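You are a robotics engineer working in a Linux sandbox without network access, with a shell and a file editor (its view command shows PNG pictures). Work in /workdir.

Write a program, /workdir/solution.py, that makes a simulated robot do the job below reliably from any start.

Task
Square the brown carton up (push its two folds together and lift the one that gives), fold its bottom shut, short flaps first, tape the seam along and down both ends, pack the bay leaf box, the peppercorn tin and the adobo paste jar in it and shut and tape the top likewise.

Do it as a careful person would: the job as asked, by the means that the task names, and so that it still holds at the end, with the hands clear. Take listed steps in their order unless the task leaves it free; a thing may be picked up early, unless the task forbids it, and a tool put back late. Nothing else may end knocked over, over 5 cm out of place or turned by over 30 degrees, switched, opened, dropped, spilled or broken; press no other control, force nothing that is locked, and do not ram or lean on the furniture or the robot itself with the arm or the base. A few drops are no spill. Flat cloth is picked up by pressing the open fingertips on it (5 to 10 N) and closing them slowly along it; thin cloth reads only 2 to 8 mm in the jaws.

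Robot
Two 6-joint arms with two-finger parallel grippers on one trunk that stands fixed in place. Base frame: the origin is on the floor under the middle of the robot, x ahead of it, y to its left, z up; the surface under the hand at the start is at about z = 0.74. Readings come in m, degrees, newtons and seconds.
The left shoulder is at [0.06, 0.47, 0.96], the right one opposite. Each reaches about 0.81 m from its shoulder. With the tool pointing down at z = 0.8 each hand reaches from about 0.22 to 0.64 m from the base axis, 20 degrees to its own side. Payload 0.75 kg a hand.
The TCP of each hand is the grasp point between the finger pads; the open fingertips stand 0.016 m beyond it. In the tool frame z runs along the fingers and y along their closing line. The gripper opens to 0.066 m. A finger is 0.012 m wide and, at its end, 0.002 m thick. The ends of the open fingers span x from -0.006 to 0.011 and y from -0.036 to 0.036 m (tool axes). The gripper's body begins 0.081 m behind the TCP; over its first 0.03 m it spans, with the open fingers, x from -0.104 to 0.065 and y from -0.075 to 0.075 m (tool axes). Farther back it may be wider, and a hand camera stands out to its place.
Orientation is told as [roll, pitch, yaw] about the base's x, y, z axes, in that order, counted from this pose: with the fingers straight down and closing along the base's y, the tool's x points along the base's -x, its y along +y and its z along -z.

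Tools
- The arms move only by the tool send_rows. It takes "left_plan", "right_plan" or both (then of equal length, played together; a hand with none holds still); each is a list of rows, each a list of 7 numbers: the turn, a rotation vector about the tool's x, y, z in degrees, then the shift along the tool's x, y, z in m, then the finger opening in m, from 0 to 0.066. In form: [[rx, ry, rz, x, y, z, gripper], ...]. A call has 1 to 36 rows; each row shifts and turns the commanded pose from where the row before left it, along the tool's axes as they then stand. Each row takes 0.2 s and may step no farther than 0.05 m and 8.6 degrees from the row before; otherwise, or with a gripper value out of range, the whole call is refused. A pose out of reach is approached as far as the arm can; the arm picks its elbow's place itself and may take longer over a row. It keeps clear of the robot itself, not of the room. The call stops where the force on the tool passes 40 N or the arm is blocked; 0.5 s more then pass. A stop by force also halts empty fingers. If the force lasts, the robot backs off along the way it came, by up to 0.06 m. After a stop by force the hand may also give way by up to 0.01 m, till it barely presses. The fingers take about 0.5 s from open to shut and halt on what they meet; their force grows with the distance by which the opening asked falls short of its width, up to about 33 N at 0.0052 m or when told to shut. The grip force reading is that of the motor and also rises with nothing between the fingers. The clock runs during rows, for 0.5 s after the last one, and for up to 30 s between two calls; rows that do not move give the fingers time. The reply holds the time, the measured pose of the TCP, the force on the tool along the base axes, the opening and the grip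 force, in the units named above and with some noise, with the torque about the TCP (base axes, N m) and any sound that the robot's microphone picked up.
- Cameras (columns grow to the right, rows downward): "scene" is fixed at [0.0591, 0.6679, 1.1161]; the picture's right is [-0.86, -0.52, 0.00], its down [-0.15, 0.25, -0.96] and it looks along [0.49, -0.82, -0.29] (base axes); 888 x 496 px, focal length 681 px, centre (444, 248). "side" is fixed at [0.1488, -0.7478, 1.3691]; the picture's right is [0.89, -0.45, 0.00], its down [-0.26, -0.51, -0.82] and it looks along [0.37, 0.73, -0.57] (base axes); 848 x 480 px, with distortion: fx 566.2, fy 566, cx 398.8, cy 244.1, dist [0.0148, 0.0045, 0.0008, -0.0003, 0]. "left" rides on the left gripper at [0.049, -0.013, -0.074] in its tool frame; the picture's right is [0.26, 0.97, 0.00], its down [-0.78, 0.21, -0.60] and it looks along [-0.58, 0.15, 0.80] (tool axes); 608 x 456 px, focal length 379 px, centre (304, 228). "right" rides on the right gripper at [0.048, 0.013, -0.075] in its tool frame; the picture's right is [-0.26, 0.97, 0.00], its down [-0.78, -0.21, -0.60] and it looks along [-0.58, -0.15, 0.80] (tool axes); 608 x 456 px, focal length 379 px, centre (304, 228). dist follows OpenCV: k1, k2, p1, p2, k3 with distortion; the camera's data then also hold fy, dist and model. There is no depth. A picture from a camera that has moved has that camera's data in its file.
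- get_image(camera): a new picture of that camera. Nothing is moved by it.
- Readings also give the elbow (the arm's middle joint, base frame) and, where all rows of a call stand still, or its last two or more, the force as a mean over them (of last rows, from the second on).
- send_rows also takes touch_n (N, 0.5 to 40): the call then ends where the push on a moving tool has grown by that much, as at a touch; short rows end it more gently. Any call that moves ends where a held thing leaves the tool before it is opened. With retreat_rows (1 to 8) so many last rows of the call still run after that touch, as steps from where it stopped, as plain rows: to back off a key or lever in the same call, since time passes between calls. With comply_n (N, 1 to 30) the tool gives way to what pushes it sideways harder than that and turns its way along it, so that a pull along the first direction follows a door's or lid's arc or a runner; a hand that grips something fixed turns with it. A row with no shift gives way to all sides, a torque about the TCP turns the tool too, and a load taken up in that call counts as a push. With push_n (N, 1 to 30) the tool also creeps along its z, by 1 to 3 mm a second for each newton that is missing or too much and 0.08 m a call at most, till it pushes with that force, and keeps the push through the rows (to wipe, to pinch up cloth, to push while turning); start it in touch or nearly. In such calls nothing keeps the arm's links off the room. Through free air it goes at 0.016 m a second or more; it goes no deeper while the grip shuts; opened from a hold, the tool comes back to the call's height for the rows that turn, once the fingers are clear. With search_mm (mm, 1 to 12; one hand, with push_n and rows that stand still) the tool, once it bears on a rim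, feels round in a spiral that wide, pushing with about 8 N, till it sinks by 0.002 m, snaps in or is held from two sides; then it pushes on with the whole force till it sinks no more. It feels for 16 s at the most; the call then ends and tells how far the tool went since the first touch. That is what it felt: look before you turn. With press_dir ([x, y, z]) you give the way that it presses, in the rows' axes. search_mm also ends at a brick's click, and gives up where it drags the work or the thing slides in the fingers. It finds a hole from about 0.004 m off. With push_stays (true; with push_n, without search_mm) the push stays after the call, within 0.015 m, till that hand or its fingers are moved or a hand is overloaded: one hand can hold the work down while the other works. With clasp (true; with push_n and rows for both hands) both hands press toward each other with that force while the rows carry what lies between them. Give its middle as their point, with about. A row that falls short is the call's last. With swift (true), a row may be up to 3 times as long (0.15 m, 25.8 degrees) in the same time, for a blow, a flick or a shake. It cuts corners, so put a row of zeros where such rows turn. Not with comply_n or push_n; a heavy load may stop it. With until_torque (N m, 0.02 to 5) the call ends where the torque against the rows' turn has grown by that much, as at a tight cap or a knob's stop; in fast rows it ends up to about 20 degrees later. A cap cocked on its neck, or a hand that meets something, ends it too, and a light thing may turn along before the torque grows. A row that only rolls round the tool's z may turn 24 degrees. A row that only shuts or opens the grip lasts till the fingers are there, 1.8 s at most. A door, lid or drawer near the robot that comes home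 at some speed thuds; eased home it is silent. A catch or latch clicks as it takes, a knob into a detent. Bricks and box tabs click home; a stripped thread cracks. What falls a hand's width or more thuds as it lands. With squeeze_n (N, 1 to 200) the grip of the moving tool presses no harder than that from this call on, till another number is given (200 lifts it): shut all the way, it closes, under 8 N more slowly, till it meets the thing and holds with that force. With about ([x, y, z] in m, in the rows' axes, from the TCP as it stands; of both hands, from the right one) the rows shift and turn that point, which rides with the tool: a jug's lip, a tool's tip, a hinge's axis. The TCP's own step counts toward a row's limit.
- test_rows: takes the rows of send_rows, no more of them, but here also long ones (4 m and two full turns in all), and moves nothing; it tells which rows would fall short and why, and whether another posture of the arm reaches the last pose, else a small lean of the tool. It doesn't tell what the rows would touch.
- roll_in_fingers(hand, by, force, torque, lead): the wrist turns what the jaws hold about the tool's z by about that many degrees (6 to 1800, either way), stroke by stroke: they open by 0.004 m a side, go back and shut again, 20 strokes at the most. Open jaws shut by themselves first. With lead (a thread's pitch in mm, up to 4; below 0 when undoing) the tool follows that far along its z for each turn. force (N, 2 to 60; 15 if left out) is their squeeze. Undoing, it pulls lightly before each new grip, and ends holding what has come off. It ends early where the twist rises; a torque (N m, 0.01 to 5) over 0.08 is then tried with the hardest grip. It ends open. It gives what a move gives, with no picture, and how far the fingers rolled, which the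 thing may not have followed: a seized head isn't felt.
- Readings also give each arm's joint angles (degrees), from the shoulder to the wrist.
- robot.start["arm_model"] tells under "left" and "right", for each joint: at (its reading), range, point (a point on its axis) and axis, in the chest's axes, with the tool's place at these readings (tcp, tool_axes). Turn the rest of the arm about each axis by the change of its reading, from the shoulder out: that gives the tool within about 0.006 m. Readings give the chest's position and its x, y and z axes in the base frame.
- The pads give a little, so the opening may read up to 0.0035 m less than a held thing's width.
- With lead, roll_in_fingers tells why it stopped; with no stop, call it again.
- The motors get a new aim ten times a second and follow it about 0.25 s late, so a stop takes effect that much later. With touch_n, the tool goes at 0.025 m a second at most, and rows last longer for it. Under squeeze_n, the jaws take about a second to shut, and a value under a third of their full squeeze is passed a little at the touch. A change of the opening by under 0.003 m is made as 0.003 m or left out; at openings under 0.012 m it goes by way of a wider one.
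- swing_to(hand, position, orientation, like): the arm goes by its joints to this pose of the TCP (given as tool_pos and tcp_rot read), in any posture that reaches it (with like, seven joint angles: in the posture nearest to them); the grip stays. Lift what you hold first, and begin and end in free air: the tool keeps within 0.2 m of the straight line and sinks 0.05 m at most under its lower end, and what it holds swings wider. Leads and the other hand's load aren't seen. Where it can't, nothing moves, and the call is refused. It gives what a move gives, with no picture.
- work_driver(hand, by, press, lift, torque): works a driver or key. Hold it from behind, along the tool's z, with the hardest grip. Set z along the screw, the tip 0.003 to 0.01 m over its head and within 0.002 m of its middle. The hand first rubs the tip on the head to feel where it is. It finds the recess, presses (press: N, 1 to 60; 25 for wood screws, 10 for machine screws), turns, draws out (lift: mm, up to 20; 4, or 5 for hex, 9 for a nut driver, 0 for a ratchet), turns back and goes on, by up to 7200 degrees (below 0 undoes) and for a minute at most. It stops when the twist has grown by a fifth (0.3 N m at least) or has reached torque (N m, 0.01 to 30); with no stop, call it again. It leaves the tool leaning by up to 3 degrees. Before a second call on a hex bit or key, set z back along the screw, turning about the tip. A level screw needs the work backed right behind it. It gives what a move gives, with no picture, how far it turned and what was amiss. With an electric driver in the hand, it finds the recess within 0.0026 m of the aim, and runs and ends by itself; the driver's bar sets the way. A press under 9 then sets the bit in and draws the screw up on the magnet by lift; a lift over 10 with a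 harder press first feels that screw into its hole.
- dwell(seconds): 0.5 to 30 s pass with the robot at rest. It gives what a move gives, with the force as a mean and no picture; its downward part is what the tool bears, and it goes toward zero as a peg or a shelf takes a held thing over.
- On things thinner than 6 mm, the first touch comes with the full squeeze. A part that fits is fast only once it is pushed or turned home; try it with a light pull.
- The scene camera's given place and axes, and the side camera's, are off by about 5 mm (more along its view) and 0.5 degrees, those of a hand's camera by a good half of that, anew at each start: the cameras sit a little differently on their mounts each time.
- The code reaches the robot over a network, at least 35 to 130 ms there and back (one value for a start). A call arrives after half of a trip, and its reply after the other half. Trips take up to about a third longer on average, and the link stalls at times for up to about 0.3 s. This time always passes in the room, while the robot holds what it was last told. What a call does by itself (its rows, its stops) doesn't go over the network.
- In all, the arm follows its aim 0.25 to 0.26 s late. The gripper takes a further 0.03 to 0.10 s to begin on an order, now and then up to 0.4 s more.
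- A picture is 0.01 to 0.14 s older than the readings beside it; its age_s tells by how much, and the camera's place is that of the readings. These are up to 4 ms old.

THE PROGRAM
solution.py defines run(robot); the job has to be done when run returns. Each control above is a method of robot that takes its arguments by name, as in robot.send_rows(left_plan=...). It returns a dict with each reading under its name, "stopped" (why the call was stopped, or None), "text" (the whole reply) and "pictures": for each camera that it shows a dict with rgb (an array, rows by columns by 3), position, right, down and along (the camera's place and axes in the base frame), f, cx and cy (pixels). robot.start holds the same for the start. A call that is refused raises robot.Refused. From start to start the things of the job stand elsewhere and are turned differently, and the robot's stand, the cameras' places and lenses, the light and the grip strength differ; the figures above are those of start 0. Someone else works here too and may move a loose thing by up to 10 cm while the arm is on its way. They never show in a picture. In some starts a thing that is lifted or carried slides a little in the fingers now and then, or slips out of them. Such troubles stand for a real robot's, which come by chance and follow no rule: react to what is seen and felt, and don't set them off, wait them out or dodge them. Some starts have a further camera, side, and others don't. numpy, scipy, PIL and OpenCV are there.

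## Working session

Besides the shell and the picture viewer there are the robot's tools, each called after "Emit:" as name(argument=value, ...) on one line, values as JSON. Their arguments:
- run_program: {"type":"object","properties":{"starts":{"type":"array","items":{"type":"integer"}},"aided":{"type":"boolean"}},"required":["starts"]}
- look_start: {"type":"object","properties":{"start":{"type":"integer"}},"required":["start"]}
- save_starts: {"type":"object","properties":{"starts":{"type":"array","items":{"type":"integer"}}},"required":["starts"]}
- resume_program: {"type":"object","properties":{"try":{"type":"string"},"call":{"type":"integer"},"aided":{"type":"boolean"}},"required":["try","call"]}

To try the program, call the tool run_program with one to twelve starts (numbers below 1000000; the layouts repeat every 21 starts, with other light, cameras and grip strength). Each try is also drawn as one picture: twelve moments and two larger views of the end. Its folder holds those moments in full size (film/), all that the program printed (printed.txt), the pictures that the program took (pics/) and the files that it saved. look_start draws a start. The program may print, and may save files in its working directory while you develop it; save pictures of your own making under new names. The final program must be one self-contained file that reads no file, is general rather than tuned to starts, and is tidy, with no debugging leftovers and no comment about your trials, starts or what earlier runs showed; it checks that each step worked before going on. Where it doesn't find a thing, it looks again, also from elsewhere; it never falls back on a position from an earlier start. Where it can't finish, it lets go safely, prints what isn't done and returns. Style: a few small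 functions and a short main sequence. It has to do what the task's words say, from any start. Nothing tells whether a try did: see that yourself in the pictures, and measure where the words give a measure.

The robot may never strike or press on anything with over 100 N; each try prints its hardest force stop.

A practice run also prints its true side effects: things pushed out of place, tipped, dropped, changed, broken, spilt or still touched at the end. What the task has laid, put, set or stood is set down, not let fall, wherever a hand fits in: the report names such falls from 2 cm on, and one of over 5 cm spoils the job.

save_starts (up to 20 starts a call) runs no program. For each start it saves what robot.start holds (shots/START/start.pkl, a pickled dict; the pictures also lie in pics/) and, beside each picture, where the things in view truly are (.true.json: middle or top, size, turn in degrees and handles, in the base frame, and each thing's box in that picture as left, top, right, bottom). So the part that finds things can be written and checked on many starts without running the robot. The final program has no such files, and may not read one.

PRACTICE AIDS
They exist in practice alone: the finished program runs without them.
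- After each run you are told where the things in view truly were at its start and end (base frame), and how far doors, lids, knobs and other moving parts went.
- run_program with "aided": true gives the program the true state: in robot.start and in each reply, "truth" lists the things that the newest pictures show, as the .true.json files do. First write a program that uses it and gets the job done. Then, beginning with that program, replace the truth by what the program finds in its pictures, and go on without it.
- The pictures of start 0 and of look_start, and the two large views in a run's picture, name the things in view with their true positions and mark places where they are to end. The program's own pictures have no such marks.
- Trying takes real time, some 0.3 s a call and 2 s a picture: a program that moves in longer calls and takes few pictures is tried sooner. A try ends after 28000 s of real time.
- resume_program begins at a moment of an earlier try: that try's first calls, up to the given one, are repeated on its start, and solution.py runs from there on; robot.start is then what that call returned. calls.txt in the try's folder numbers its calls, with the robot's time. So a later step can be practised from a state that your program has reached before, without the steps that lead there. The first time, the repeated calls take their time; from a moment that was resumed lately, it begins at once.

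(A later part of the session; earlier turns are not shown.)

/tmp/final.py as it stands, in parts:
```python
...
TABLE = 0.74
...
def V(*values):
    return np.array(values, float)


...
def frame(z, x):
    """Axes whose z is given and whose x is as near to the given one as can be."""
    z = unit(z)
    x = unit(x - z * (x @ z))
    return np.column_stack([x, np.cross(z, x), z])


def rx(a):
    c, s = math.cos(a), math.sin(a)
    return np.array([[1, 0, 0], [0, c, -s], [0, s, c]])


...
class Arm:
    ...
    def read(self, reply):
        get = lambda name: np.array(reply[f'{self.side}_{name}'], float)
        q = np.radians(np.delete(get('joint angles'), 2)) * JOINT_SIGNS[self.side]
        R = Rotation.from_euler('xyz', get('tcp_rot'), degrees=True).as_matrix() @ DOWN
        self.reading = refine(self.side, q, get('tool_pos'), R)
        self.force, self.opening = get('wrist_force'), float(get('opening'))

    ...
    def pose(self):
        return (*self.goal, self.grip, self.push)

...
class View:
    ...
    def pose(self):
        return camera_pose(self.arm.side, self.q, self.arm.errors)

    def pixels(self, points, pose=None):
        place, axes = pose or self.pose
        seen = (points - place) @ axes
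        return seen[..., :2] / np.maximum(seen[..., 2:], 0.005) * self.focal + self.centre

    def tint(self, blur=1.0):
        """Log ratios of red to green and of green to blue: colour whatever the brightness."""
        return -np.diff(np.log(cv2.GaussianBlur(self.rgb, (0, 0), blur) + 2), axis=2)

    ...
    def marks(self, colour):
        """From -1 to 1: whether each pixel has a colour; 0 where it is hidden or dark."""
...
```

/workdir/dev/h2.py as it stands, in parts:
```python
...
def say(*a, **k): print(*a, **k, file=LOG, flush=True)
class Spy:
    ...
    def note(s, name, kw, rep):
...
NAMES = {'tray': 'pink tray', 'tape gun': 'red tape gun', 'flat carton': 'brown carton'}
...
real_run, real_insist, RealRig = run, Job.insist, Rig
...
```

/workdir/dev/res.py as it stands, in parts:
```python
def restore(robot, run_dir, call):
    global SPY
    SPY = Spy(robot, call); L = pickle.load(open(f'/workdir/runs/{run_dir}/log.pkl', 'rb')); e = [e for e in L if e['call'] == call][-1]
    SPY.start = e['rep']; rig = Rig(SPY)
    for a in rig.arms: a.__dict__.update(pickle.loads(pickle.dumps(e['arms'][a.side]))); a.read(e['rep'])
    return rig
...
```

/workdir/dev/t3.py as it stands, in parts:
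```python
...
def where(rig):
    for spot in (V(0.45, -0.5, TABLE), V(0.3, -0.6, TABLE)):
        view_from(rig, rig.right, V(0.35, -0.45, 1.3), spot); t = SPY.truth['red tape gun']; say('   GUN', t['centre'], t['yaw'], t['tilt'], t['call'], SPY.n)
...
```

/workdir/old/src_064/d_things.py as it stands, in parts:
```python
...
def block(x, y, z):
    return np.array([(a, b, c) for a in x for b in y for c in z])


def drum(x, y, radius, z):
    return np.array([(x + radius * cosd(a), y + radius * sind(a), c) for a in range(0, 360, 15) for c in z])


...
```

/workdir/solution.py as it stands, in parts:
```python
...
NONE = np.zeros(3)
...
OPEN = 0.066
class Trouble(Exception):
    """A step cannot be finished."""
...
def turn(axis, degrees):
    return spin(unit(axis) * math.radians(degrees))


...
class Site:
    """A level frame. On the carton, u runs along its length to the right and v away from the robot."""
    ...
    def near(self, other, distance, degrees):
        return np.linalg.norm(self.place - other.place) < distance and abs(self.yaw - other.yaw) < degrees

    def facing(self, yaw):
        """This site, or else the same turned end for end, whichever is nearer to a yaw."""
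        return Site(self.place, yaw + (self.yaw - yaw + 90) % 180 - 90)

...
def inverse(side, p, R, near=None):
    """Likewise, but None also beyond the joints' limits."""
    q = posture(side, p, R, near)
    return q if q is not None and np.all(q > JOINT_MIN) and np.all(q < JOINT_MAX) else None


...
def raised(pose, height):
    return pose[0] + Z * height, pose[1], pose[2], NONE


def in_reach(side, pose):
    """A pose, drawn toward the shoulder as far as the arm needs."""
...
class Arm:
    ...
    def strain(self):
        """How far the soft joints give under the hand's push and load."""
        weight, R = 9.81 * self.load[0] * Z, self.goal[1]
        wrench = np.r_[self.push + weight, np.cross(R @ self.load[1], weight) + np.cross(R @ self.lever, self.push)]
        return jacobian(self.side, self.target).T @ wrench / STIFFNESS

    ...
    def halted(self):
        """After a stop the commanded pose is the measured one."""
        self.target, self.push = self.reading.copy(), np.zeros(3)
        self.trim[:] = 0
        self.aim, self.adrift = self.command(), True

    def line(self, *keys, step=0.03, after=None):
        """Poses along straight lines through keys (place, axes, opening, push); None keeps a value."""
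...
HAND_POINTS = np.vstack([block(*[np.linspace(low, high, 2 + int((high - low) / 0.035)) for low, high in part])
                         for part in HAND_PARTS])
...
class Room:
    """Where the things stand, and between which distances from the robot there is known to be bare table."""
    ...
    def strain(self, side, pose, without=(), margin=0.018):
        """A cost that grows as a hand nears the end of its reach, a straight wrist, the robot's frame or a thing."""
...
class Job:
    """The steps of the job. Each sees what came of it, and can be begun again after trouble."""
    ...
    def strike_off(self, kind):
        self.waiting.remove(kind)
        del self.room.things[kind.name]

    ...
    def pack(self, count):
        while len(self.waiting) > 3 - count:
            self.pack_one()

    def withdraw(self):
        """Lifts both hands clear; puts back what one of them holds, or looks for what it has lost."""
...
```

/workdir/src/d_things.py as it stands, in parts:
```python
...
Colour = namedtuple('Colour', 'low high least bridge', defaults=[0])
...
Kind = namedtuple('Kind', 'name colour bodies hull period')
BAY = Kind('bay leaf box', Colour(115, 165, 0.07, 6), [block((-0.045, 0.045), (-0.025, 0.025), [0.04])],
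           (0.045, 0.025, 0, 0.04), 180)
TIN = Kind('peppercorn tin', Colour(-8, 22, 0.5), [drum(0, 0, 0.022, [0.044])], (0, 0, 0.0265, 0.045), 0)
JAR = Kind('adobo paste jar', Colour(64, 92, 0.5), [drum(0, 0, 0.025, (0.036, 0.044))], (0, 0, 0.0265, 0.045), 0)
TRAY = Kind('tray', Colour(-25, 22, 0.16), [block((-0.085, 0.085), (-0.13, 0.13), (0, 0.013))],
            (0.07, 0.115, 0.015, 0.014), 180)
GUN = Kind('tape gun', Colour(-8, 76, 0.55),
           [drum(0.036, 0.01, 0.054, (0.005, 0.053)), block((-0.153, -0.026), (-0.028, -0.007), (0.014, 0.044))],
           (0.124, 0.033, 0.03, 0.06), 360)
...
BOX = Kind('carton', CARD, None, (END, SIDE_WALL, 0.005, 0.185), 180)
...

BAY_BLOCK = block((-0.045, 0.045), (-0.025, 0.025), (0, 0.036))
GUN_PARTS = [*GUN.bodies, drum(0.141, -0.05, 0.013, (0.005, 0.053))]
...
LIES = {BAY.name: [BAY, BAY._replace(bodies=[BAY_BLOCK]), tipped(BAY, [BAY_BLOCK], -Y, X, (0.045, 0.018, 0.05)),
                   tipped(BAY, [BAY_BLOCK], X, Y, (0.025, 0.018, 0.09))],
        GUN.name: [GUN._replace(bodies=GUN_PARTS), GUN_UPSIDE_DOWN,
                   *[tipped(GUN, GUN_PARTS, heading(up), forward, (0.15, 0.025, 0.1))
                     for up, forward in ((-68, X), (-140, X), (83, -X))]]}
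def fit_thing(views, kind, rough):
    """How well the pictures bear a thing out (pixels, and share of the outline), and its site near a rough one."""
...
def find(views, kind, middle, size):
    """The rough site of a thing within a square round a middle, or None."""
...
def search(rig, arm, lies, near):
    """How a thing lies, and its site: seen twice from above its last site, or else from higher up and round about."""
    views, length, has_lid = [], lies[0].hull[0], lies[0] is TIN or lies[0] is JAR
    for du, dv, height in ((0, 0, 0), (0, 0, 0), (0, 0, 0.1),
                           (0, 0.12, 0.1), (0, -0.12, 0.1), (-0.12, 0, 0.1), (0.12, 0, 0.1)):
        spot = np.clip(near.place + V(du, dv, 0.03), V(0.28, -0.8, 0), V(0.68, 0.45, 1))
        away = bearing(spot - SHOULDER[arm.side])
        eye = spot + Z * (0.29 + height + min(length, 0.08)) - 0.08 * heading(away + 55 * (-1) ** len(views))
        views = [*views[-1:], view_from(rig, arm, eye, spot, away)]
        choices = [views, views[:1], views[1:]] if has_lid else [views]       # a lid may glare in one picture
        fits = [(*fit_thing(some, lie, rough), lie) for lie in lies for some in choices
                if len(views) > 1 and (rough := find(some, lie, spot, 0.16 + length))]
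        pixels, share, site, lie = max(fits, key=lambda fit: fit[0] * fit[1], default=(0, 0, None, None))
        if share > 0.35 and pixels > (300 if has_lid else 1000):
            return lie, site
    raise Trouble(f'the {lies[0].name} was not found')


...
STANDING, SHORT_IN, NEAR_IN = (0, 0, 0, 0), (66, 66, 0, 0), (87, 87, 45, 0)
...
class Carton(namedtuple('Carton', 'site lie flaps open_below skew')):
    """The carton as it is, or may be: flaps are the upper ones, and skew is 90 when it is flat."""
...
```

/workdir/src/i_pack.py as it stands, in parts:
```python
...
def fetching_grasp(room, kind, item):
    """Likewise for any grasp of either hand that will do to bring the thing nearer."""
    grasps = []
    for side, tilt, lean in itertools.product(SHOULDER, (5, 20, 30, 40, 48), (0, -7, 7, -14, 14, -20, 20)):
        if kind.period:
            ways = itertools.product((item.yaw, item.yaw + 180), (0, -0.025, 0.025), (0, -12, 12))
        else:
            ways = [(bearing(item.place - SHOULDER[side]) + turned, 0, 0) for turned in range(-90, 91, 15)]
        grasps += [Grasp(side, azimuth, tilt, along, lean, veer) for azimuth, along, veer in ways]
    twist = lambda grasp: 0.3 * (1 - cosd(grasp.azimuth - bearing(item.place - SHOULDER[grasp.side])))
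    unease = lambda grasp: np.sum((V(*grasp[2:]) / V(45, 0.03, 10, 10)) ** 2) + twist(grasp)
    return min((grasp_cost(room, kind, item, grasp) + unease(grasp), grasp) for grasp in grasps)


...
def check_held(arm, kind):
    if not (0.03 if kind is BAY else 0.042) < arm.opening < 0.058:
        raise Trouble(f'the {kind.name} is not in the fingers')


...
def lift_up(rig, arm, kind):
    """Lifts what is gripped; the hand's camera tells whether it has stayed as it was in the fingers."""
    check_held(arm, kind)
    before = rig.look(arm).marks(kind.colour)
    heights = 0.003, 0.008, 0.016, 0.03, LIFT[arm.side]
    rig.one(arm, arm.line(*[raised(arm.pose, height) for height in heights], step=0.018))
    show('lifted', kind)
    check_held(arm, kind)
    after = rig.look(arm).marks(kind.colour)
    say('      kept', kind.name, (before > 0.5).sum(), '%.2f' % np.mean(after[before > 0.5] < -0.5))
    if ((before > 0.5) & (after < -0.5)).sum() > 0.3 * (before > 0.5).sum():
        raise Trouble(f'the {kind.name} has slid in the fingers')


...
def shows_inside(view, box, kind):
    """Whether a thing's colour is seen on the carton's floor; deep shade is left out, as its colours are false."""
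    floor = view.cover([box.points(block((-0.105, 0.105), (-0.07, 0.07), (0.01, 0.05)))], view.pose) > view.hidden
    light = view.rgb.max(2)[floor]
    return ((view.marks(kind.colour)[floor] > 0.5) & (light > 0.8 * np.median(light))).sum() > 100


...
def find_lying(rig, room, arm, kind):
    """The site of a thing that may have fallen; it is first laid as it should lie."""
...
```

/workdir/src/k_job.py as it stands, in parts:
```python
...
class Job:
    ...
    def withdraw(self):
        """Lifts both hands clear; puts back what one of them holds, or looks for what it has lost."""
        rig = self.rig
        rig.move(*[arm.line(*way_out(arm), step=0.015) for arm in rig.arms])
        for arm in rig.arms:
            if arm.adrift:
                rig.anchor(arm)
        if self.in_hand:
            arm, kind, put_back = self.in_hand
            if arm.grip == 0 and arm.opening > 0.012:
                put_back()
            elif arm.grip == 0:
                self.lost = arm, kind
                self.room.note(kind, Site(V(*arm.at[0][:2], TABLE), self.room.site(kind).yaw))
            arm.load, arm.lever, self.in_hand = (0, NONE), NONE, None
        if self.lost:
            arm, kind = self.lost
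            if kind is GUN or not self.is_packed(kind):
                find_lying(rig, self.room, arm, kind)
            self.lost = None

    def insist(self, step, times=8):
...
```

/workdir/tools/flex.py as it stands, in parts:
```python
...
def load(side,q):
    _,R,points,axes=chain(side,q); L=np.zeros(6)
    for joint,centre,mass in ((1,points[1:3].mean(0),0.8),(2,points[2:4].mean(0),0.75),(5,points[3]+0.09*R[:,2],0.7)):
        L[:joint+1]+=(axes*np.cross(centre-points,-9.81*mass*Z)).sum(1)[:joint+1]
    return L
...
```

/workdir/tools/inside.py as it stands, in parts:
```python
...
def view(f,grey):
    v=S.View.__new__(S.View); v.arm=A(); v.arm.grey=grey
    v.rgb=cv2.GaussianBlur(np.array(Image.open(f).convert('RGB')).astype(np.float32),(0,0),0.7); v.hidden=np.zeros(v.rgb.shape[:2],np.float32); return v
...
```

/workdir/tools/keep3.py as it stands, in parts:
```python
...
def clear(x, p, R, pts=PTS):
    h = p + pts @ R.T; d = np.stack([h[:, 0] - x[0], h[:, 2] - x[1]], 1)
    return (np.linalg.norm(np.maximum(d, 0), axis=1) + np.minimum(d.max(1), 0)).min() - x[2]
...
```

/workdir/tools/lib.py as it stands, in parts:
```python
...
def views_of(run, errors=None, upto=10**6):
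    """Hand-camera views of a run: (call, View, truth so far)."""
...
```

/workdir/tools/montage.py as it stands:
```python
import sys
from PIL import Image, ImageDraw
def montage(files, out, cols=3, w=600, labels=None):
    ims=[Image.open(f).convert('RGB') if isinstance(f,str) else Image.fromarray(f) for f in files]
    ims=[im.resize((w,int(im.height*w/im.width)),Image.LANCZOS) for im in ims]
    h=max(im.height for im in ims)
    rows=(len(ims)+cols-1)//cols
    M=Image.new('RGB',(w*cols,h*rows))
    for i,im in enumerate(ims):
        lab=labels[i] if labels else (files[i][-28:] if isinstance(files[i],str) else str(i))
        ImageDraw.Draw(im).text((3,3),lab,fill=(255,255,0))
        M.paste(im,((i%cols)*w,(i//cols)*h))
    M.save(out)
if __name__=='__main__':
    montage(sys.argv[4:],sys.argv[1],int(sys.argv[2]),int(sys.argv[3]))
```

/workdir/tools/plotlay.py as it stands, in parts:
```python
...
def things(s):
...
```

```bash
cd /workdir && cat > /tmp/l.py <<'E'
exec(open('/workdir/tools/lib.py').read())
from PIL import Image, ImageDraw
import matplotlib; matplotlib.use('Agg')
E
python3 -c "import matplotlib" 2>&1 | tail -1; cat > /tmp/l.py <<'E'
exec(open('/workdir/tools/lib.py').read())
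vs=[(c,v,T) for c,v,T in views_of('082_start455') if c in(484,486,492)]
rows=[]
for c,v,T in vs:
    px=v.pixels(V(*T['adobo paste jar']['centre'])).astype(int); s=np.s_[px[1]-60:px[1]+60,px[0]-60:px[0]+60]
    t=v.tint()-v.arm.grey; hue=np.degrees(np.arctan2(t[...,1],t[...,0])); st=np.linalg.norm(t,axis=2); L=v.rgb.max(2); med=np.percentile(L[v.hidden==0],70)
    cm=lambda a:cv2.applyColorMap(np.clip(a*255,0,255).astype(np.uint8),cv2.COLORMAP_JET)
    rows.append(np.hstack([cv2.resize(x,(300,300),interpolation=cv2.INTER_NEAREST) for x in (np.clip(v.rgb[s][...,::-1],0,255).astype(np.uint8),cm((hue[s]+30)/130),cm(st[s]),cm(L[s]/med))]))
    print(c,med,v.arm.grey)
cv2.imwrite('/tmp/m2.png',np.vstack(rows))
E
python3 /tmp/l.py
```

```text
ModuleNotFoundError: No module named 'matplotlib'
484 157.66823 [0.085 0.105]
486 165.62158 [0.085 0.105]
492 158.75542 [0.085 0.105]
```

View /tmp/m2.png

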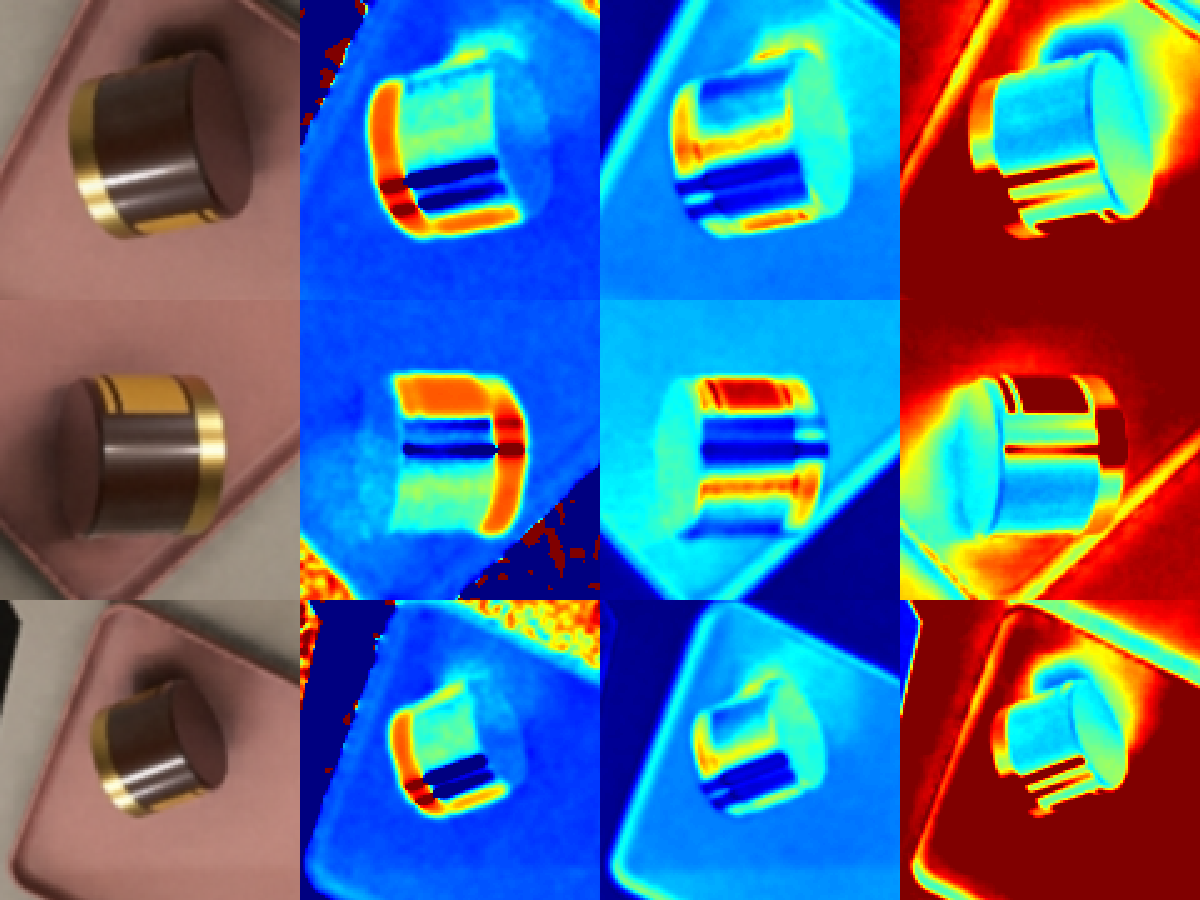

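```bash
cd /workdir && python3 - <<'E'
def sub(p,a,b):
    s=open(p).read(); assert s.count(a)==1,(p,a,s.count(a)); open(p,'w').write(s.replace(a,b))
sub('src/d_things.py','''BAY_BLOCK = block(''','''def on_its_side(kind, colour):
    """A tin or jar that lies along its site's u, with the colour of its side; it is gripped just above its axis."""
    body = drum(0, 0, 0.0265, (-0.019, 0.019)) @ frame(X, Y).T + Z * 0.029
    return kind._replace(colour=colour, bodies=[body], hull=(0.02, 0.0265, 0, 0.04), period=180)


BAY_BLOCK = block(''')
sub('src/d_things.py','''        GUN.name: [GUN._replace(bodies=GUN_PARTS)''','''        TIN.name: [TIN, on_its_side(TIN, Colour(-8, 22, 0.5, 7))],
        JAR.name: [JAR, on_its_side(JAR, Colour(22, 92, 0.2, 7))],
        GUN.name: [GUN._replace(bodies=GUN_PARTS)''')
sub('src/i_pack.py','(0, -0.025, 0.025), (0, -12, 12))','V(0, -1, 1) * (kind.hull[0] - 0.02), (0, -12, 12))')
sub('src/i_pack.py','(0.03 if kind is BAY else 0.042)','(0.03 if kind.period else 0.042)')
sub('src/i_pack.py','''    return ((view.marks(kind.colour)[floor] > 0.5) & (light''','''    return ((view.marks(LIES[kind.name][0].colour)[floor] > 0.5) & (light''')
sub('src/k_job.py','''                find_lying(rig, self.room, arm, kind)
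''','''                find_lying(rig, self.room, arm, kind)
                self.waiting = [self.room.things[thing.name][0] for thing in self.waiting]
''')
E
grep -n "def find_lying" -A20 src/i_pack.py; grep -n "def fit_thing" -A10 src/d_things.py; grep -n "def pack_one" -A16 src/k_job.py; grep -n "room\b.*front\|back" runs/082_start455/log.txt | head -3
```

```text
219:def find_lying(rig, room, arm, kind):
220-    """The site of a thing that may have fallen; it is first laid as it should lie."""
221-    lies = LIES.get(kind.name, [kind])
222-    for _ in range(7):
223-        before = room.site(kind)
224-        lie, site = search(rig, arm, lies, before)
225-        if not room.note(kind, site).near(before, 0.05, 1000):      # it is seen better from right above
226-            continue
227-        if lie is GUN_UPSIDE_DOWN:
228-            room.note(kind, turn_gun_over(rig, site, room.parking))
229-        elif lie.hull == kind.hull:
230-            return site
231-        else:
232-            topple(rig, room, lie, site)
233-    raise Trouble(f'the {kind.name} could not be laid flat')
57:def fit_thing(views, kind, rough):
58-    """How well the pictures bear a thing out (pixels, and share of the outline), and its site near a rough one."""
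59-    site = lambda x: Site(V(x[0], x[1], TABLE), x[2])
60-    x, share, pixels = fit_outline(views, kind.colour, lambda x: [site(x).points(body) for body in kind.bodies],
61-                                   (*rough.place[:2], rough.yaw), (0.02, 0.02, 15 * (kind.period > 0)))
62-    told(kind, site(x), f'share {share:.2f} views {len(views)} h {kind.hull[3]} px {pixels:.0f}')
63-    return pixels, share, site(x)
64-
65-
66-def find(views, kind, middle, size):
67-    """The rough site of a thing within a square round a middle, or None."""
222:    def pack_one(self):
223-        """Takes the next thing to the carton, by way of a spot between the hands if need be."""
224-        rig, room = self.rig, self.room
225-        room.note(BOX, self.carton.site)
226-        for _ in range(6):
227-            kind, grasp, relay = self.next_to_pack()
228-            arm = getattr(rig, grasp.side)
229-            park(rig, rig.left if arm is rig.right else rig.right)
230-            before = room.site(kind)
231-            item = room.note(kind, look_for(rig, arm, kind, before))
232-            if not item.near(before, 0.02, 360) or kind.period and abs(sind(item.yaw - before.yaw)) > 0.17:
233-                continue
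234-            self.in_hand = arm, kind, lambda: put_down(rig, arm, kind, item, grasp)
235-            item = close_on(rig, arm, kind, item, grasp)
236-            if abs(grasp.lean) > 7:
237-                room.note(kind, turn_in_place(rig, arm, kind, item, grasp))
238-            elif relay:
2:    front 0.258 back 0.637 (0.637)
70:[145] back t=284 l:e0/1/0 F7/-5/-2 o0 r:e-2/3/1 F1/0/-5 o30 w 90.1 b 41/67/0/0 t 0/-0/1/0 337/-181/866 -97/90
72:[149] back t=301 l:e-1/1/2 F5/-2/-2 o0 r:e-3/2/-2 F-12/-13/-5 o30 w 89.9 b 72/67/0/0 t 0/-0/1/1 339/-182/866 -97/90
```

```bash
cd /workdir && python3 - <<'E'
def sub(p,a,b):
    s=open(p).read(); assert s.count(a)==1,(p,a,s.count(a)); open(p,'w').write(s.replace(a,b))
sub('src/i_pack.py','''    """The site of a thing that may have fallen; it is first laid as it should lie."""
    lies = LIES.get(kind.name, [kind])
    for _ in range(7):
        before = room.site(kind)
        lie, site = search(rig, arm, lies, before)
''','''    """The site of a thing that may have fallen. A tin or jar is noted as it lies; the others are first laid flat."""
    for _ in range(7):
        before = room.site(kind)
        lie, site = search(rig, arm, LIES[kind.name], before)
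        if kind.name in (TIN.name, JAR.name):
            kind = lie
''')
E
cat > tools/cans.py <<'E'
# cans.py OUT RUNS : fits of the upright and the lying model on stored pairs of views of the tin and jar
import sys; exec(open('/workdir/tools/lib.py').read())
from multiprocessing import Pool
def aim(v):
    p,R=v.pose; d=(R@rx(math.radians(8)))[:,2]; return p+d*(TABLE+0.03-p[2])/d[2]
def one(d):
    out=[]; vs=views_of(d.split('/')[-1])
    for (c0,a,_),(c1,b,T) in zip(vs,vs[1:]):
        if a.arm.side!=b.arm.side or c1-c0>4 or c1<370 and 'start' in d and len(vs)>110: continue
        spot=aim(b)
        if np.linalg.norm(aim(a)-spot)>0.02 or b.pose[0][2]<1.0: continue
        for kind in (TIN,JAR):
            t=T.get(kind.name)
            if not t or t['call']<c0: continue
            true=V(*t['centre'])
            if np.linalg.norm((true-spot)[:2])>0.1 or true[1]<-0.1: continue
            res=[]
            for lie in LIES[kind.name]:
              for views in ([a,b],[a],[b]):
                rough=find(views,lie,spot,0.16)
                if rough:
                    px,share,site=fit_thing(views,lie,rough); res.append((px,share,np.linalg.norm((site.place-true)[:2])*1000,site.yaw))
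                else: res.append((0,0,999,0))
            out.append((d[-12:],c1,kind.name[:3],t['tilt'],t['yaw'],np.array(res)))
    return out
with Pool(2) as P: out=sum(P.map(one,sorted(sum([glob.glob(f'/workdir/runs/{r}*') for r in sys.argv[2:]],[])),1),[])
pickle.dump(out,open(sys.argv[1],'wb')); print(len(out))
E
time python3 tools/cans.py /tmp/cans.pkl 082_start455 096_ && python3 - <<'E'
import pickle,numpy as np
np.set_printoptions(precision=2,suppress=True,linewidth=200)
O=pickle.load(open('/tmp/cans.pkl','rb'))
for k in('pep','ado'):
    U=np.array([o[5] for o in O if o[2]==k and o[3]<30]); sc=U[:,:,0]*U[:,:,1]; w=sc.argmax(1)
    print(k,len(U),'winner',np.bincount(w,minlength=6),'err of winner',np.percentile(U[np.arange(len(U)),w,2],[50,90,100]))
    b=sc[:,:3].argmax(1); print('  best upright share',np.sort(U[np.arange(len(U)),b,1])[:10],'px',np.sort(U[np.arange(len(U)),b,0])[:6])
    print('  max upright share',np.sort(U[:,:3,1].max(1))[:10])
    print('  lying 2-view share',np.percentile(U[:,3,1],[10,50,90,100]),'err',np.percentile(U[:,3,2],[10,50,90,100]))
for o in [o for o in O if o[3]>60][:9]: print(o[:5],' | '.join(' '.join(f'{x:.2f}' if i==1 else f'{x:.0f}' for i,x in enumerate(r)) for r in o[5]))
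E
```

```text
102
pep 42 winner [15  3 14  6  0  4] err of winner [ 4.54 10.45 11.53]
  best upright share [0.7  0.78 0.94 0.98 0.98 1.   1.   1.   1.   1.  ] px [1049.79 1135.86 1136.13 1150.48 1165.61 1168.61]
  max upright share [1. 1. 1. 1. 1. 1. 1. 1. 1. 1.]
  lying 2-view share [0.21 0.38 0.55 0.64] err [  2.07   5.69 111.19 116.51]
ado 42 winner [21  1 12  8  0  0] err of winner [ 3.95  8.37 11.75]
  best upright share [0.06 0.58 0.64 0.75 0.81 0.84 0.84 0.87 0.88 0.88] px [-1946.12   127.06  2227.77  2230.92  2520.09  2652.09]
  max upright share [0.44 0.58 0.64 0.92 0.94 0.94 0.94 0.94 0.94 0.96]
  lying 2-view share [0.34 0.42 0.53 0.55] err [ 2.39  4.91  9.05 11.75]
('082_start455', 486, 'ado', 89, 149.0) -1164 0.24 125 -180 | -49 0.20 125 -180 | -31 0.25 111 -180 | 883 0.58 4 -122 | 468 0.61 3 -121 | 445 0.51 4 -124
('082_start455', 488, 'ado', 89, 149.0) -534 0.10 157 -180 | -17 0.10 111 -180 | -30 0.20 152 -180 | 549 0.53 4 -123 | 447 0.51 4 -124 | 136 0.56 3 -123
('082_start455', 502, 'ado', 89, 149.0) -933 0.09 125 -180 | -30 0.20 125 -180 | -38 0.20 113 -180 | 855 0.54 4 -122 | 398 0.56 3 -122 | 486 0.50 4 -124
('082_start455', 504, 'ado', 89, 149.0) -615 0.30 154 -180 | -40 0.25 113 -180 | -39 0.25 152 -180 | 572 0.51 4 -124 | 484 0.50 4 -124 | 79 0.56 4 -123
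('082_start455', 518, 'ado', 89, 149.0) -925 0.13 124 -180 | -38 0.15 123 -180 | -39 0.20 114 -180 | 818 0.55 4 -122 | 300 0.58 4 -120 | 515 0.52 4 -124
('082_start455', 520, 'ado', 89, 149.0) -290 0.40 152 -180 | -31 0.10 114 -180 | -35 0.20 150 -180 | 701 0.54 3 -123 | 512 0.52 4 -123 | 177 0.57 3 -121
('082_start455', 549, 'ado', 89, 149.0) -1132 0.28 119 -180 | -25 0.20 119 -180 | -28 0.25 102 -180 | 1017 0.54 4 -123 | 342 0.60 4 -122 | 643 0.54 4 -124
('082_start455', 551, 'ado', 89, 149.0) -589 0.25 151 -180 | -22 0.15 104 -180 | -25 0.20 145 -180 | 766 0.53 4 -123 | 637 0.54 4 -124 | 120 0.54 3 -123
('082_start455', 598, 'ado', 89, 149.0) -142 0.05 127 -180 | -17 0.10 126 -180 | -12 0.00 122 -180 | 785 0.54 4 -123 | 363 0.61 4 -121 | 412 0.52 4 -123
real	0m53.856s
user	1m35.443s
sys	0m8.330s
```

```bash
cd /workdir && python3 - <<'E'
def sub(p,a,b):
    s=open(p).read(); assert s.count(a)==1,(p,a,s.count(a)); open(p,'w').write(s.replace(a,b))
sub('src/d_things.py','''    body = drum(0, 0, 0.0265, (-0.019, 0.019)) @ frame(X, Y).T + Z * 0.029
    return kind._replace(colour=colour, bodies=[body], hull=(0.02, 0.0265, 0, 0.04), period=180)
''','''    body = drum(0, 0, 0.0265, (-0.019, 0.019)) @ frame(X, Y).T + Z * 0.029
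    return kind._replace(colour=colour, bodies=[body[body[:, 2] > 0.028]], hull=(0.02, 0.0265, 0, 0.04), period=180)
''')
sub('src/d_things.py','Colour(22, 92, 0.2, 7)','Colour(22, 92, 0.2, 11)')
sub('src/d_things.py','Colour(-8, 22, 0.5, 7)','Colour(-8, 22, 0.5, 11)')
sub('src/d_things.py',"lies[0] is TIN or lies[0] is JAR\n","lies[0].name in LIDDED\n")
sub('src/d_things.py',"TRAY = Kind(","LIDDED = TIN.name, JAR.name\nTRAY = Kind(")
sub('src/i_pack.py',"if kind.name in (TIN.name, JAR.name):","if kind.name in LIDDED:")
sub('src/d_things.py','''        pixels, share, site, lie = max(fits, key=lambda fit: fit[0] * fit[1], default=(0, 0, None, None))
''','''        clear_lids = [fit for fit in fits if has_lid and fit[3] is lies[0] and fit[0] > 300 and fit[1] > 0.7]
        pixels, share, site, lie = max(clear_lids or fits, key=lambda fit: fit[0] * fit[1], default=(0, 0, None, None))
''')
E
cat > dev/y1.py <<'E'
# test set-up: the tin and the jar are each laid on their side once; the try ends after packing
FIXTURE = {TIN.name, JAR.name}; real_lift = lift_up
def lift_up(rig, arm, kind):
    real_lift(rig, arm, kind)
    if kind.name in FIXTURE and not kind.period:
        FIXTURE.remove(kind.name); p, R = arm.goal; axis = R[:, 1]; along = np.cross(Z, axis)
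        for a, d in [(axis, -75), (axis, 75), (axis, -65), (axis, 65), (along, 65), (along, -65), (axis, -55), (axis, 55), (along, 55), (along, -55), (axis, -45), (axis, 45)]:
            pose = V(p[0], p[1], TABLE + (0.075 if a is axis else 0.11)), turn(a, d) @ R, 0, NONE
            qs = [inverse(arm.side, *w[:2], arm.target) for w in arm.line((p, pose[1]), pose)]
            if all(q is not None for q in qs) and np.abs(np.diff(qs, axis=0)).max() < 0.35 and SPY.job.room.strain(arm.side, pose, (kind, TRAY)) < 8 and (pose[0] + HAND_POINTS @ pose[1].T)[:, 2].min() > TABLE + 0.025: break
        else: return say('FIXTURE none')
        say('FIXTURE', kind.name, a is axis, d)
        rig.one(arm, arm.line((p, pose[1]), pose, step=0.02))
        rig.one(arm, arm.line(*[(None, None, OPEN)] * 4, in_reach(arm.side, raised((*pose[:2], OPEN), 0.1)), *[(None, None, 0)] * 5))
        raise Trouble('fixture')
real_told = told
def told(kind, site, text):
    t = SPY.truth.get(kind.name); real_told(kind, site, text + (f" tilt {t['tilt']}" if t and kind.name in LIDDED else ''))
E
cat > dev/y2.py <<'E'
def run(robot):
    rig = restore(robot, RUN, CALL); job = SPY.job = Job(rig); T = {}
    for e in pickle.load(open(f'/workdir/runs/{RUN}/log.pkl', 'rb')):
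        if e['call'] <= CALL: T.update({t['name']: t for t in e['rep'].get('truth', [])})
    import re
    room = job.room = Room(*map(float, re.search(r'front (\S+) back (\S+)', open(f'/workdir/runs/{RUN}/log.txt').read()).groups()))
    box = Site(V(*T['brown carton inside']['top'][:2], TABLE), T['brown carton inside']['yaw']).facing(-90)
    job.carton = Carton(box, 'upright', STANDING, False, 0); job.guesses = [job.carton]; room.note(BOX, box)
    for kind in (GUN, TRAY, BAY, TIN, JAR):
        t = T[NAMES.get(kind.name, kind.name)]; site = room.note(kind, Site(V(*t['centre'][:2], TABLE), t['yaw']))
        if kind in job.waiting and site.near(box, 0.1, 1000): job.strike_off(kind)
    if LOST: job.in_hand = getattr(rig, LOST[0]), LOST[1], None; FIXTURE.clear(); [arm.halted() for arm in rig.arms]; job.withdraw()
    try:
        for count in (1, 2, 3): real_insist(job, lambda: job.pack(count)); say('CHECKPOINT pack', count, SPY.n)
        say('flaws', job.flaws)
    except Exception: say('FAILED', traceback.format_exc()[-900:])
    finally: pickle.dump(SPY.log, open('log.pkl', 'wb'))
E
cat > mky.sh <<'E'
#!/bin/sh
cd /workdir; { cat src/[a-z]_*.py dev/h2.py dev/res.py dev/y1.py dev/y2.py; echo "STOP = ''; RUN, CALL, LOST = '$1', $2, ${3:-None}"; } > solution.py
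E
chmod +x mky.sh; python3 tools/cans.py /tmp/cans.pkl 082_start455 096_ && cat > tools/cans2.py <<'E'
import pickle,numpy as np,sys
O=pickle.load(open('/tmp/cans.pkl','rb'))
def win(r):
    sc=r[:,0]*r[:,1]; c=(np.arange(6)<3)&(r[:,0]>300)&(r[:,1]>0.7)
    return np.where(c,sc,-1e9).argmax() if c.any() else sc.argmax()
for k in('pep','ado'):
  for lying in (0,1):
    U=[o for o in O if o[2]==k and (o[3]>60)==lying]
    if not U: continue
    w=np.array([win(o[5]) for o in U]); W=np.array([o[5][i] for o,i in zip(U,w)])
    print(k,'lying' if lying else 'upright',len(U),'winner',np.bincount(w,minlength=6),'err',np.percentile(W[:,2],[50,90,100]).round(),'px',np.sort(W[:,0])[:4].round(),'share',np.sort(W[:,1])[:4].round(2))
E
python3 tools/cans2.py; ./mky.sh 082_start455 474 "('right', JAR)"; grep -o "call 474[^@]*" runs/082_start455/log.txt | head -1
```

```text
102
pep upright 42 winner [21  3 18  0  0  0] err [ 4. 10. 12.] px [ 625. 1136. 1136. 1150.] share [0.78 0.94 0.98 0.98]
ado upright 42 winner [22  2 15  3  0  0] err [ 4.  8. 11.] px [2231. 2520. 2652. 2705.] share [0.35 0.39 0.42 0.75]
ado lying 18 winner [ 0  0  0 18  0  0] err [3. 4. 4.] px [3048. 3097. 3165. 3229.] share [0.52 0.53 0.55 0.55]
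call 474 stopped in row 14 (right hand): the held thing left the tool; the commanded pose is now the measured one
```

Emit:
resume_program(try="082_start455", call=474, aided=true)

```text
start 455: the program ran to its end; ended at 1255 s after 207 calls; force stops 0; side effects: parcel paste is still touched; picture: runs/099_start455/film.png
truly, at the start (base frame, m): brown carton middle [0.414, -0.201, 0.742], turned -69.0 degrees; bay leaf box middle [0.304, 0.048, 0.762], turned 105.0 degrees; brown carton inside top [0.372, -0.217, 0.818], turned -69.0 degrees; peppercorn tin middle [0.382, 0.063, 0.764], turned 101.0 degrees; adobo paste jar middle [0.461, 0.078, 0.764], turned 101.0 degrees; pink tray middle [0.382, 0.063, 0.747], turned 101.0 degrees; brown carton back bottom flap middle [0.385, -0.373, 0.751], turned to 0.0 degrees (shut 90.0, open 0.0); brown carton back wall middle [0.468, -0.341, 0.751], turned to 178.0 degrees (shut 90.0, open 0.0); brown carton back top flap middle [0.551, -0.309, 0.751], turned to 0.0 degrees (shut 90.0, open 0.0); red tape gun middle [0.408, -0.549, 0.769], turned 16.0 degrees; brown carton front bottom flap middle [0.331, -0.233, 0.742], turned to 0.0 degrees (shut 90.0, open 0.0); brown carton left wall middle [0.401, -0.168, 0.748], turned to 2.0 degrees (shut 90.0, open 0.0); brown carton left bottom flap middle [0.322, -0.199, 0.748], turned to 0.0 degrees (shut 90.0, open 0.0); brown carton left top flap middle [0.48, -0.138, 0.748], turned to 0.0 degrees (shut 90.0, open 0.0); brown carton front top flap middle [0.497, -0.169, 0.742], turned to 0.0 degrees (shut 90.0, open 0.0); leaflet middle [0.723, -0.139, 0.873], turned -83.0 degrees
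truly, at the end (base frame, m): brown carton middle [0.403, -0.238, 0.792], turned 92.0 degrees; bay leaf box middle [0.507, -0.185, 0.765], turned 3.0 degrees; brown carton inside top [0.48, -0.235, 0.748], turned 92.0 degrees; peppercorn tin middle [0.53, -0.277, 0.768], turned 43.0 degrees; adobo paste jar middle [0.462, 0.043, 0.965], turned 148.0 degrees; brown carton right top flap middle [0.475, -0.123, 0.877], turned to -0.0 degrees (shut 90.0, open 0.0); pink tray middle [0.382, 0.063, 0.747], turned 101.0 degrees; brown carton right wall middle [0.476, -0.123, 0.792], turned to 89.6 degrees (shut 90.0, open 0.0); brown carton front top flap middle [0.403, -0.238, 0.881], turned to 0.9 degrees (shut 90.0, open 0.0); brown carton right bottom flap middle [0.477, -0.161, 0.746], turned to 89.9 degrees (shut 90.0, open 0.0); brown carton back top flap middle [0.557, -0.231, 0.881], turned to -0.2 degrees (shut 90.0, open 0.0); brown carton back wall middle [0.556, -0.231, 0.792], turned to 90.4 degrees (shut 90.0, open 0.0); leaflet middle [0.723, -0.139, 0.873], turned -83.0 degrees; brown carton front bottom flap middle [0.441, -0.237, 0.742], turned to 90.2 degrees (shut 90.0, open 0.0); brown carton back bottom flap middle [0.518, -0.233, 0.742], turned to 90.2 degrees (shut 90.0, open 0.0); brown carton left top flap middle [0.484, -0.346, 0.877], turned to 0.0 degrees (shut 90.0, open 0.0)
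truly, parts that move: brown carton back bottom flap turns from 90 (shut) to 0 (open) degrees: 0 at the start, 0 to 90.2 on the way, 90.2 at the end; brown carton back wall turns from 90 (shut) to 0 (open) degrees: 178 at the start, 90.4 to 178 on the way, 90.4 at the end; brown carton back top flap turns from 90 (shut) to 0 (open) degrees: 0 at the start, -0.2 to 0 on the way, -0.2 at the end; brown carton front bottom flap turns from 90 (shut) to 0 (open) degrees: 0 at the start, 0 to 90.2 on the way, 90.2 at the end; brown carton left wall turns from 90 (shut) to 0 (open) degrees: 2 at the start, 2 to 89.6 on the way, 89.6 at the end; brown carton left bottom flap turns from 90 (shut) to 0 (open) degrees: 0 at the start, 0 to 89.9 on the way, 89.9 at the end; brown carton left top flap turns from 90 (shut) to 0 (open) degrees: 0 at the start, 0 to 0 on the way, 0 at the end; brown carton front top flap turns from 90 (shut) to 0 (open) degrees: 0 at the start, 0 to 0.9 on the way, 0.9 at the end
```

```bash
cd /workdir && cp old/final_v2.py solution.py; grep -v "saw carton\|found\|miss" runs/099_start455/log.txt | cut -c1-170 | head -40; grep TROUBLE runs/099_start455/log.txt | cut -c1-150
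```

```text
    MOVED adobo paste jar [0.403, 0.078, 0.77] [0.465, 0.043, 0.77] -27.0 149.0 89 calls 474 475
      saw adobo paste jar [ 0.264 -0.051] -180.0 err [-201  -94]   share 0.18 views 2 h 0.045 px -2124 tilt 89
      saw adobo paste jar [0.334 0.157] -180.0 err [-131  114]   share 0.20 views 1 h 0.045 px -28 tilt 89
      saw adobo paste jar [ 0.289 -0.043] -180.0 err [-176  -86]   share 0.05 views 1 h 0.045 px -16 tilt 89
      saw adobo paste jar [0.461 0.041] -121.4 err [-4 -2] 89.6  share 0.68 views 2 h 0.04 px 1980 tilt 89
      saw adobo paste jar [ 0.263 -0.039] -98.7 err [-202  -82] -67.7  share 0.25 views 1 h 0.04 px -82 tilt 89
      saw adobo paste jar [0.461 0.041] -120.6 err [-4 -2] -89.6  share 0.70 views 1 h 0.04 px 1981 tilt 89
      saw adobo paste jar [ 0.415 -0.067] -180.0 err [ -50 -110]   share 0.29 views 2 h 0.045 px -1022 tilt 89
      saw adobo paste jar [ 0.406 -0.06 ] -180.0 err [ -59 -103]   share 0.20 views 1 h 0.045 px -35 tilt 89
      saw adobo paste jar [ 0.421 -0.056] -180.0 err [-44 -99]   share 0.15 views 1 h 0.045 px -21 tilt 89
      saw adobo paste jar [0.464 0.04 ] -121.4 err [-1 -3] 89.6  share 0.64 views 2 h 0.04 px 2810 tilt 89
      saw adobo paste jar [0.464 0.039] -121.2 err [-1 -4] 89.8  share 0.65 views 1 h 0.04 px 1157 tilt 89
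      saw adobo paste jar [0.465 0.039] -122.6 err [ 0 -4] 88.4  share 0.57 views 1 h 0.04 px 1665 tilt 89
CHECKPOINT pack 1 489
CHECKPOINT pack 2 489
    route adobo paste jar 1.0 Grasp(side='right', azimuth=58.621506223020944, tilt=34, along=0.0, lean=0, veer=0) None
      saw adobo paste jar [0.464 0.039] -122.4 err [-1 -4] 88.6  share 0.60 views 2 h 0.04 px 3180 tilt 89
      saw adobo paste jar [0.464 0.039] -120.7 err [-1 -4] -89.7  share 0.64 views 1 h 0.04 px 1239 tilt 89
      saw adobo paste jar [0.464 0.039] -124.1 err [-1 -4] 86.9  share 0.59 views 1 h 0.04 px 1944 tilt 89
      saw adobo paste jar [0.464 0.04 ] -123.6 err [-1 -3] 87.4  share 0.70 views 1 h 0.04 px 3991 tilt 89
      saw adobo paste jar [0.48  0.066] -120.6 err [15 23] -89.6  share 0.28 views 1 h 0.04 px 8640 tilt 89
TROUBLE the adobo paste jar has moved @ ['<lambda>', 'pack', 'pack_one', 'close_on', 'hover_over']
    route adobo paste jar 1.0 Grasp(side='right', azimuth=57.64481602128866, tilt=34, along=0.0, lean=0, veer=0) None
      saw adobo paste jar [0.464 0.04 ] -122.3 err [-1 -3] 88.7  share 0.62 views 2 h 0.04 px 3877 tilt 89
      saw adobo paste jar [0.464 0.039] -119.8 err [-1 -4] -88.8  share 0.66 views 1 h 0.04 px 1774 tilt 89
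      saw adobo paste jar [0.464 0.039] -123.9 err [-1 -4] 87.1  share 0.59 views 1 h 0.04 px 2103 tilt 89
      saw adobo paste jar [0.464 0.04 ] -123.5 err [-1 -3] 87.5  share 0.72 views 1 h 0.04 px 3751 tilt 89
      saw adobo paste jar [0.48  0.067] -114.5 err [15 24] -83.5  share 0.23 views 1 h 0.04 px 7847 tilt 89
[521] gripped t=971 l:e-3/-0/-2 F3/-0/1 o66 r:e1/1/2 F0/1/-1 o51 w 89.6 b 90/90/90/90 t 0/-0/1/-0 403/-238/792 92/90 | 465/43/771 149/89 in hand -0/2/3 
[523] lifted t=975 l:e-3/-0/-2 F3/-0/0 o66 r:e1/-1/-4 F1/3/-8 o51 w 89.6 b 90/90/90/90 t 0/-0/1/-0 403/-238/792 92/90 | 467/40/965 148/89 in hand -1/-0/3 
      kept adobo paste jar 14797 0.60
TROUBLE the adobo paste jar has slid in the fingers @ ['<lambda>', 'pack', 'pack_one', 'lift_up', 'lift_up']
[530] put t=984 l:e-3/-0/-1 F2/-1/0 o66 r:e4/1/3 F-10/-11/3 o51 w 89.6 b 90/90/90/90 t 0/-0/1/-0 403/-238/792 92/90 | 468/43/770 149/89 in hand -0/1/3 
[531] let go t=988 l:e-3/-0/-1 F2/-1/-0 o66 r:e3/-2/1 F1/2/-6 o66 w 89.6 b 90/90/90/90 t 0/-0/1/-0 403/-238/792 92/90 | 466/45/770 149/89 in hand 108/7/168 
    route adobo paste jar 1.0 Grasp(side='right', azimuth=57.68816114027986, tilt=34, along=0.0, lean=0, veer=0) None
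      saw adobo paste jar [0.466 0.041] -123.4 err [ 0 -4] 87.6  share 0.63 views 2 h 0.04 px 2478 tilt 89
      saw adobo paste jar [0.465 0.041] -121.2 err [-1 -4] 89.8  share 0.64 views 1 h 0.04 px 997 tilt 89
      saw adobo paste jar [0.466 0.041] -124.2 err [ 0 -4] 86.8  share 0.64 views 1 h 0.04 px 1493 tilt 89
      saw adobo paste jar [0.465 0.041] -124.6 err [-1 -4] 86.4  share 0.78 views 1 h 0.04 px 4170 tilt 89
      saw adobo paste jar [0.479 0.062] -123.6 err [13 17] 87.4  share 0.33 views 1 h 0.04 px 12775 tilt 89
TROUBLE the adobo paste jar has moved @ ['<lambda>', 'pack', 'pack_one', 'close_on', 'hover_over']
TROUBLE the adobo paste jar has slid in the fingers @ ['<lambda>', 'pack', 'pack_one', 'lift_up', 'lift_up']
TROUBLE the adobo paste jar has slid in the fingers @ ['<lambda>', 'pack', 'pack_one', 'lift_up', 'lift_up']
TROUBLE the adobo paste jar has slid in the fingers @ ['<lambda>', 'pack', 'pack_one', 'lift_up', 'lift_up']
TROUBLE the adobo paste jar has moved @ ['<lambda>', 'pack', 'pack_one', 'close_on', 'hover_over']
TROUBLE the adobo paste jar has slid in the fingers @ ['<lambda>', 'pack', 'pack_one', 'lift_up', 'lift_up']
TROUBLE the adobo paste jar has slid in the fingers @ ['<lambda>', 'pack', 'pack_one', 'lift_up', 'lift_up']
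TROUBLE the adobo paste jar has slid in the fingers @ ['<lambda>', 'pack', 'pack_one', 'lift_up', 'lift_up']
```

```bash
cd /workdir && grep -n "def lift_up" -A16 src/i_pack.py && python3 - <<'E'
def sub(p,a,b):
    s=open(p).read(); assert s.count(a)==1,(p,a,s.count(a)); open(p,'w').write(s.replace(a,b))
sub('src/i_pack.py','''    """Lifts what is gripped; the hand's camera tells whether it has stayed as it was in the fingers."""''','''    """Lifts what is gripped; if it was upright, the hand's camera tells whether it has stayed so in the fingers."""''')
sub('src/i_pack.py','''    if ((before > 0.5) & (after < -0.5)).sum() > 0.3 * (before > 0.5).sum():''','''    if kind is LIES[kind.name][0] and ((before > 0.5) & (after < -0.5)).sum() > 0.3 * (before > 0.5).sum():''')
E
./mky.sh 082_start455 474 "('right', JAR)"
```

```text
100:def lift_up(rig, arm, kind):
101-    """Lifts what is gripped; the hand's camera tells whether it has stayed as it was in the fingers."""
102-    check_held(arm, kind)
103-    before = rig.look(arm).marks(kind.colour)
104-    heights = 0.003, 0.008, 0.016, 0.03, LIFT[arm.side]
105-    rig.one(arm, arm.line(*[raised(arm.pose, height) for height in heights], step=0.018))
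106-    show('lifted', kind)
107-    check_held(arm, kind)
108-    after = rig.look(arm).marks(kind.colour)
109-    say('      kept', kind.name, (before > 0.5).sum(), '%.2f' % np.mean(after[before > 0.5] < -0.5))
110-    if ((before > 0.5) & (after < -0.5)).sum() > 0.3 * (before > 0.5).sum():
111-        raise Trouble(f'the {kind.name} has slid in the fingers')
112-
113-
114-def release(rig, arm):
115-    clear = in_reach(arm.side, raised((*arm.goal, OPEN), LIFT[arm.side]))
116-    rig.one(arm, arm.line(*[(None, None, OPEN)] * 4, clear, step=0.015))
```

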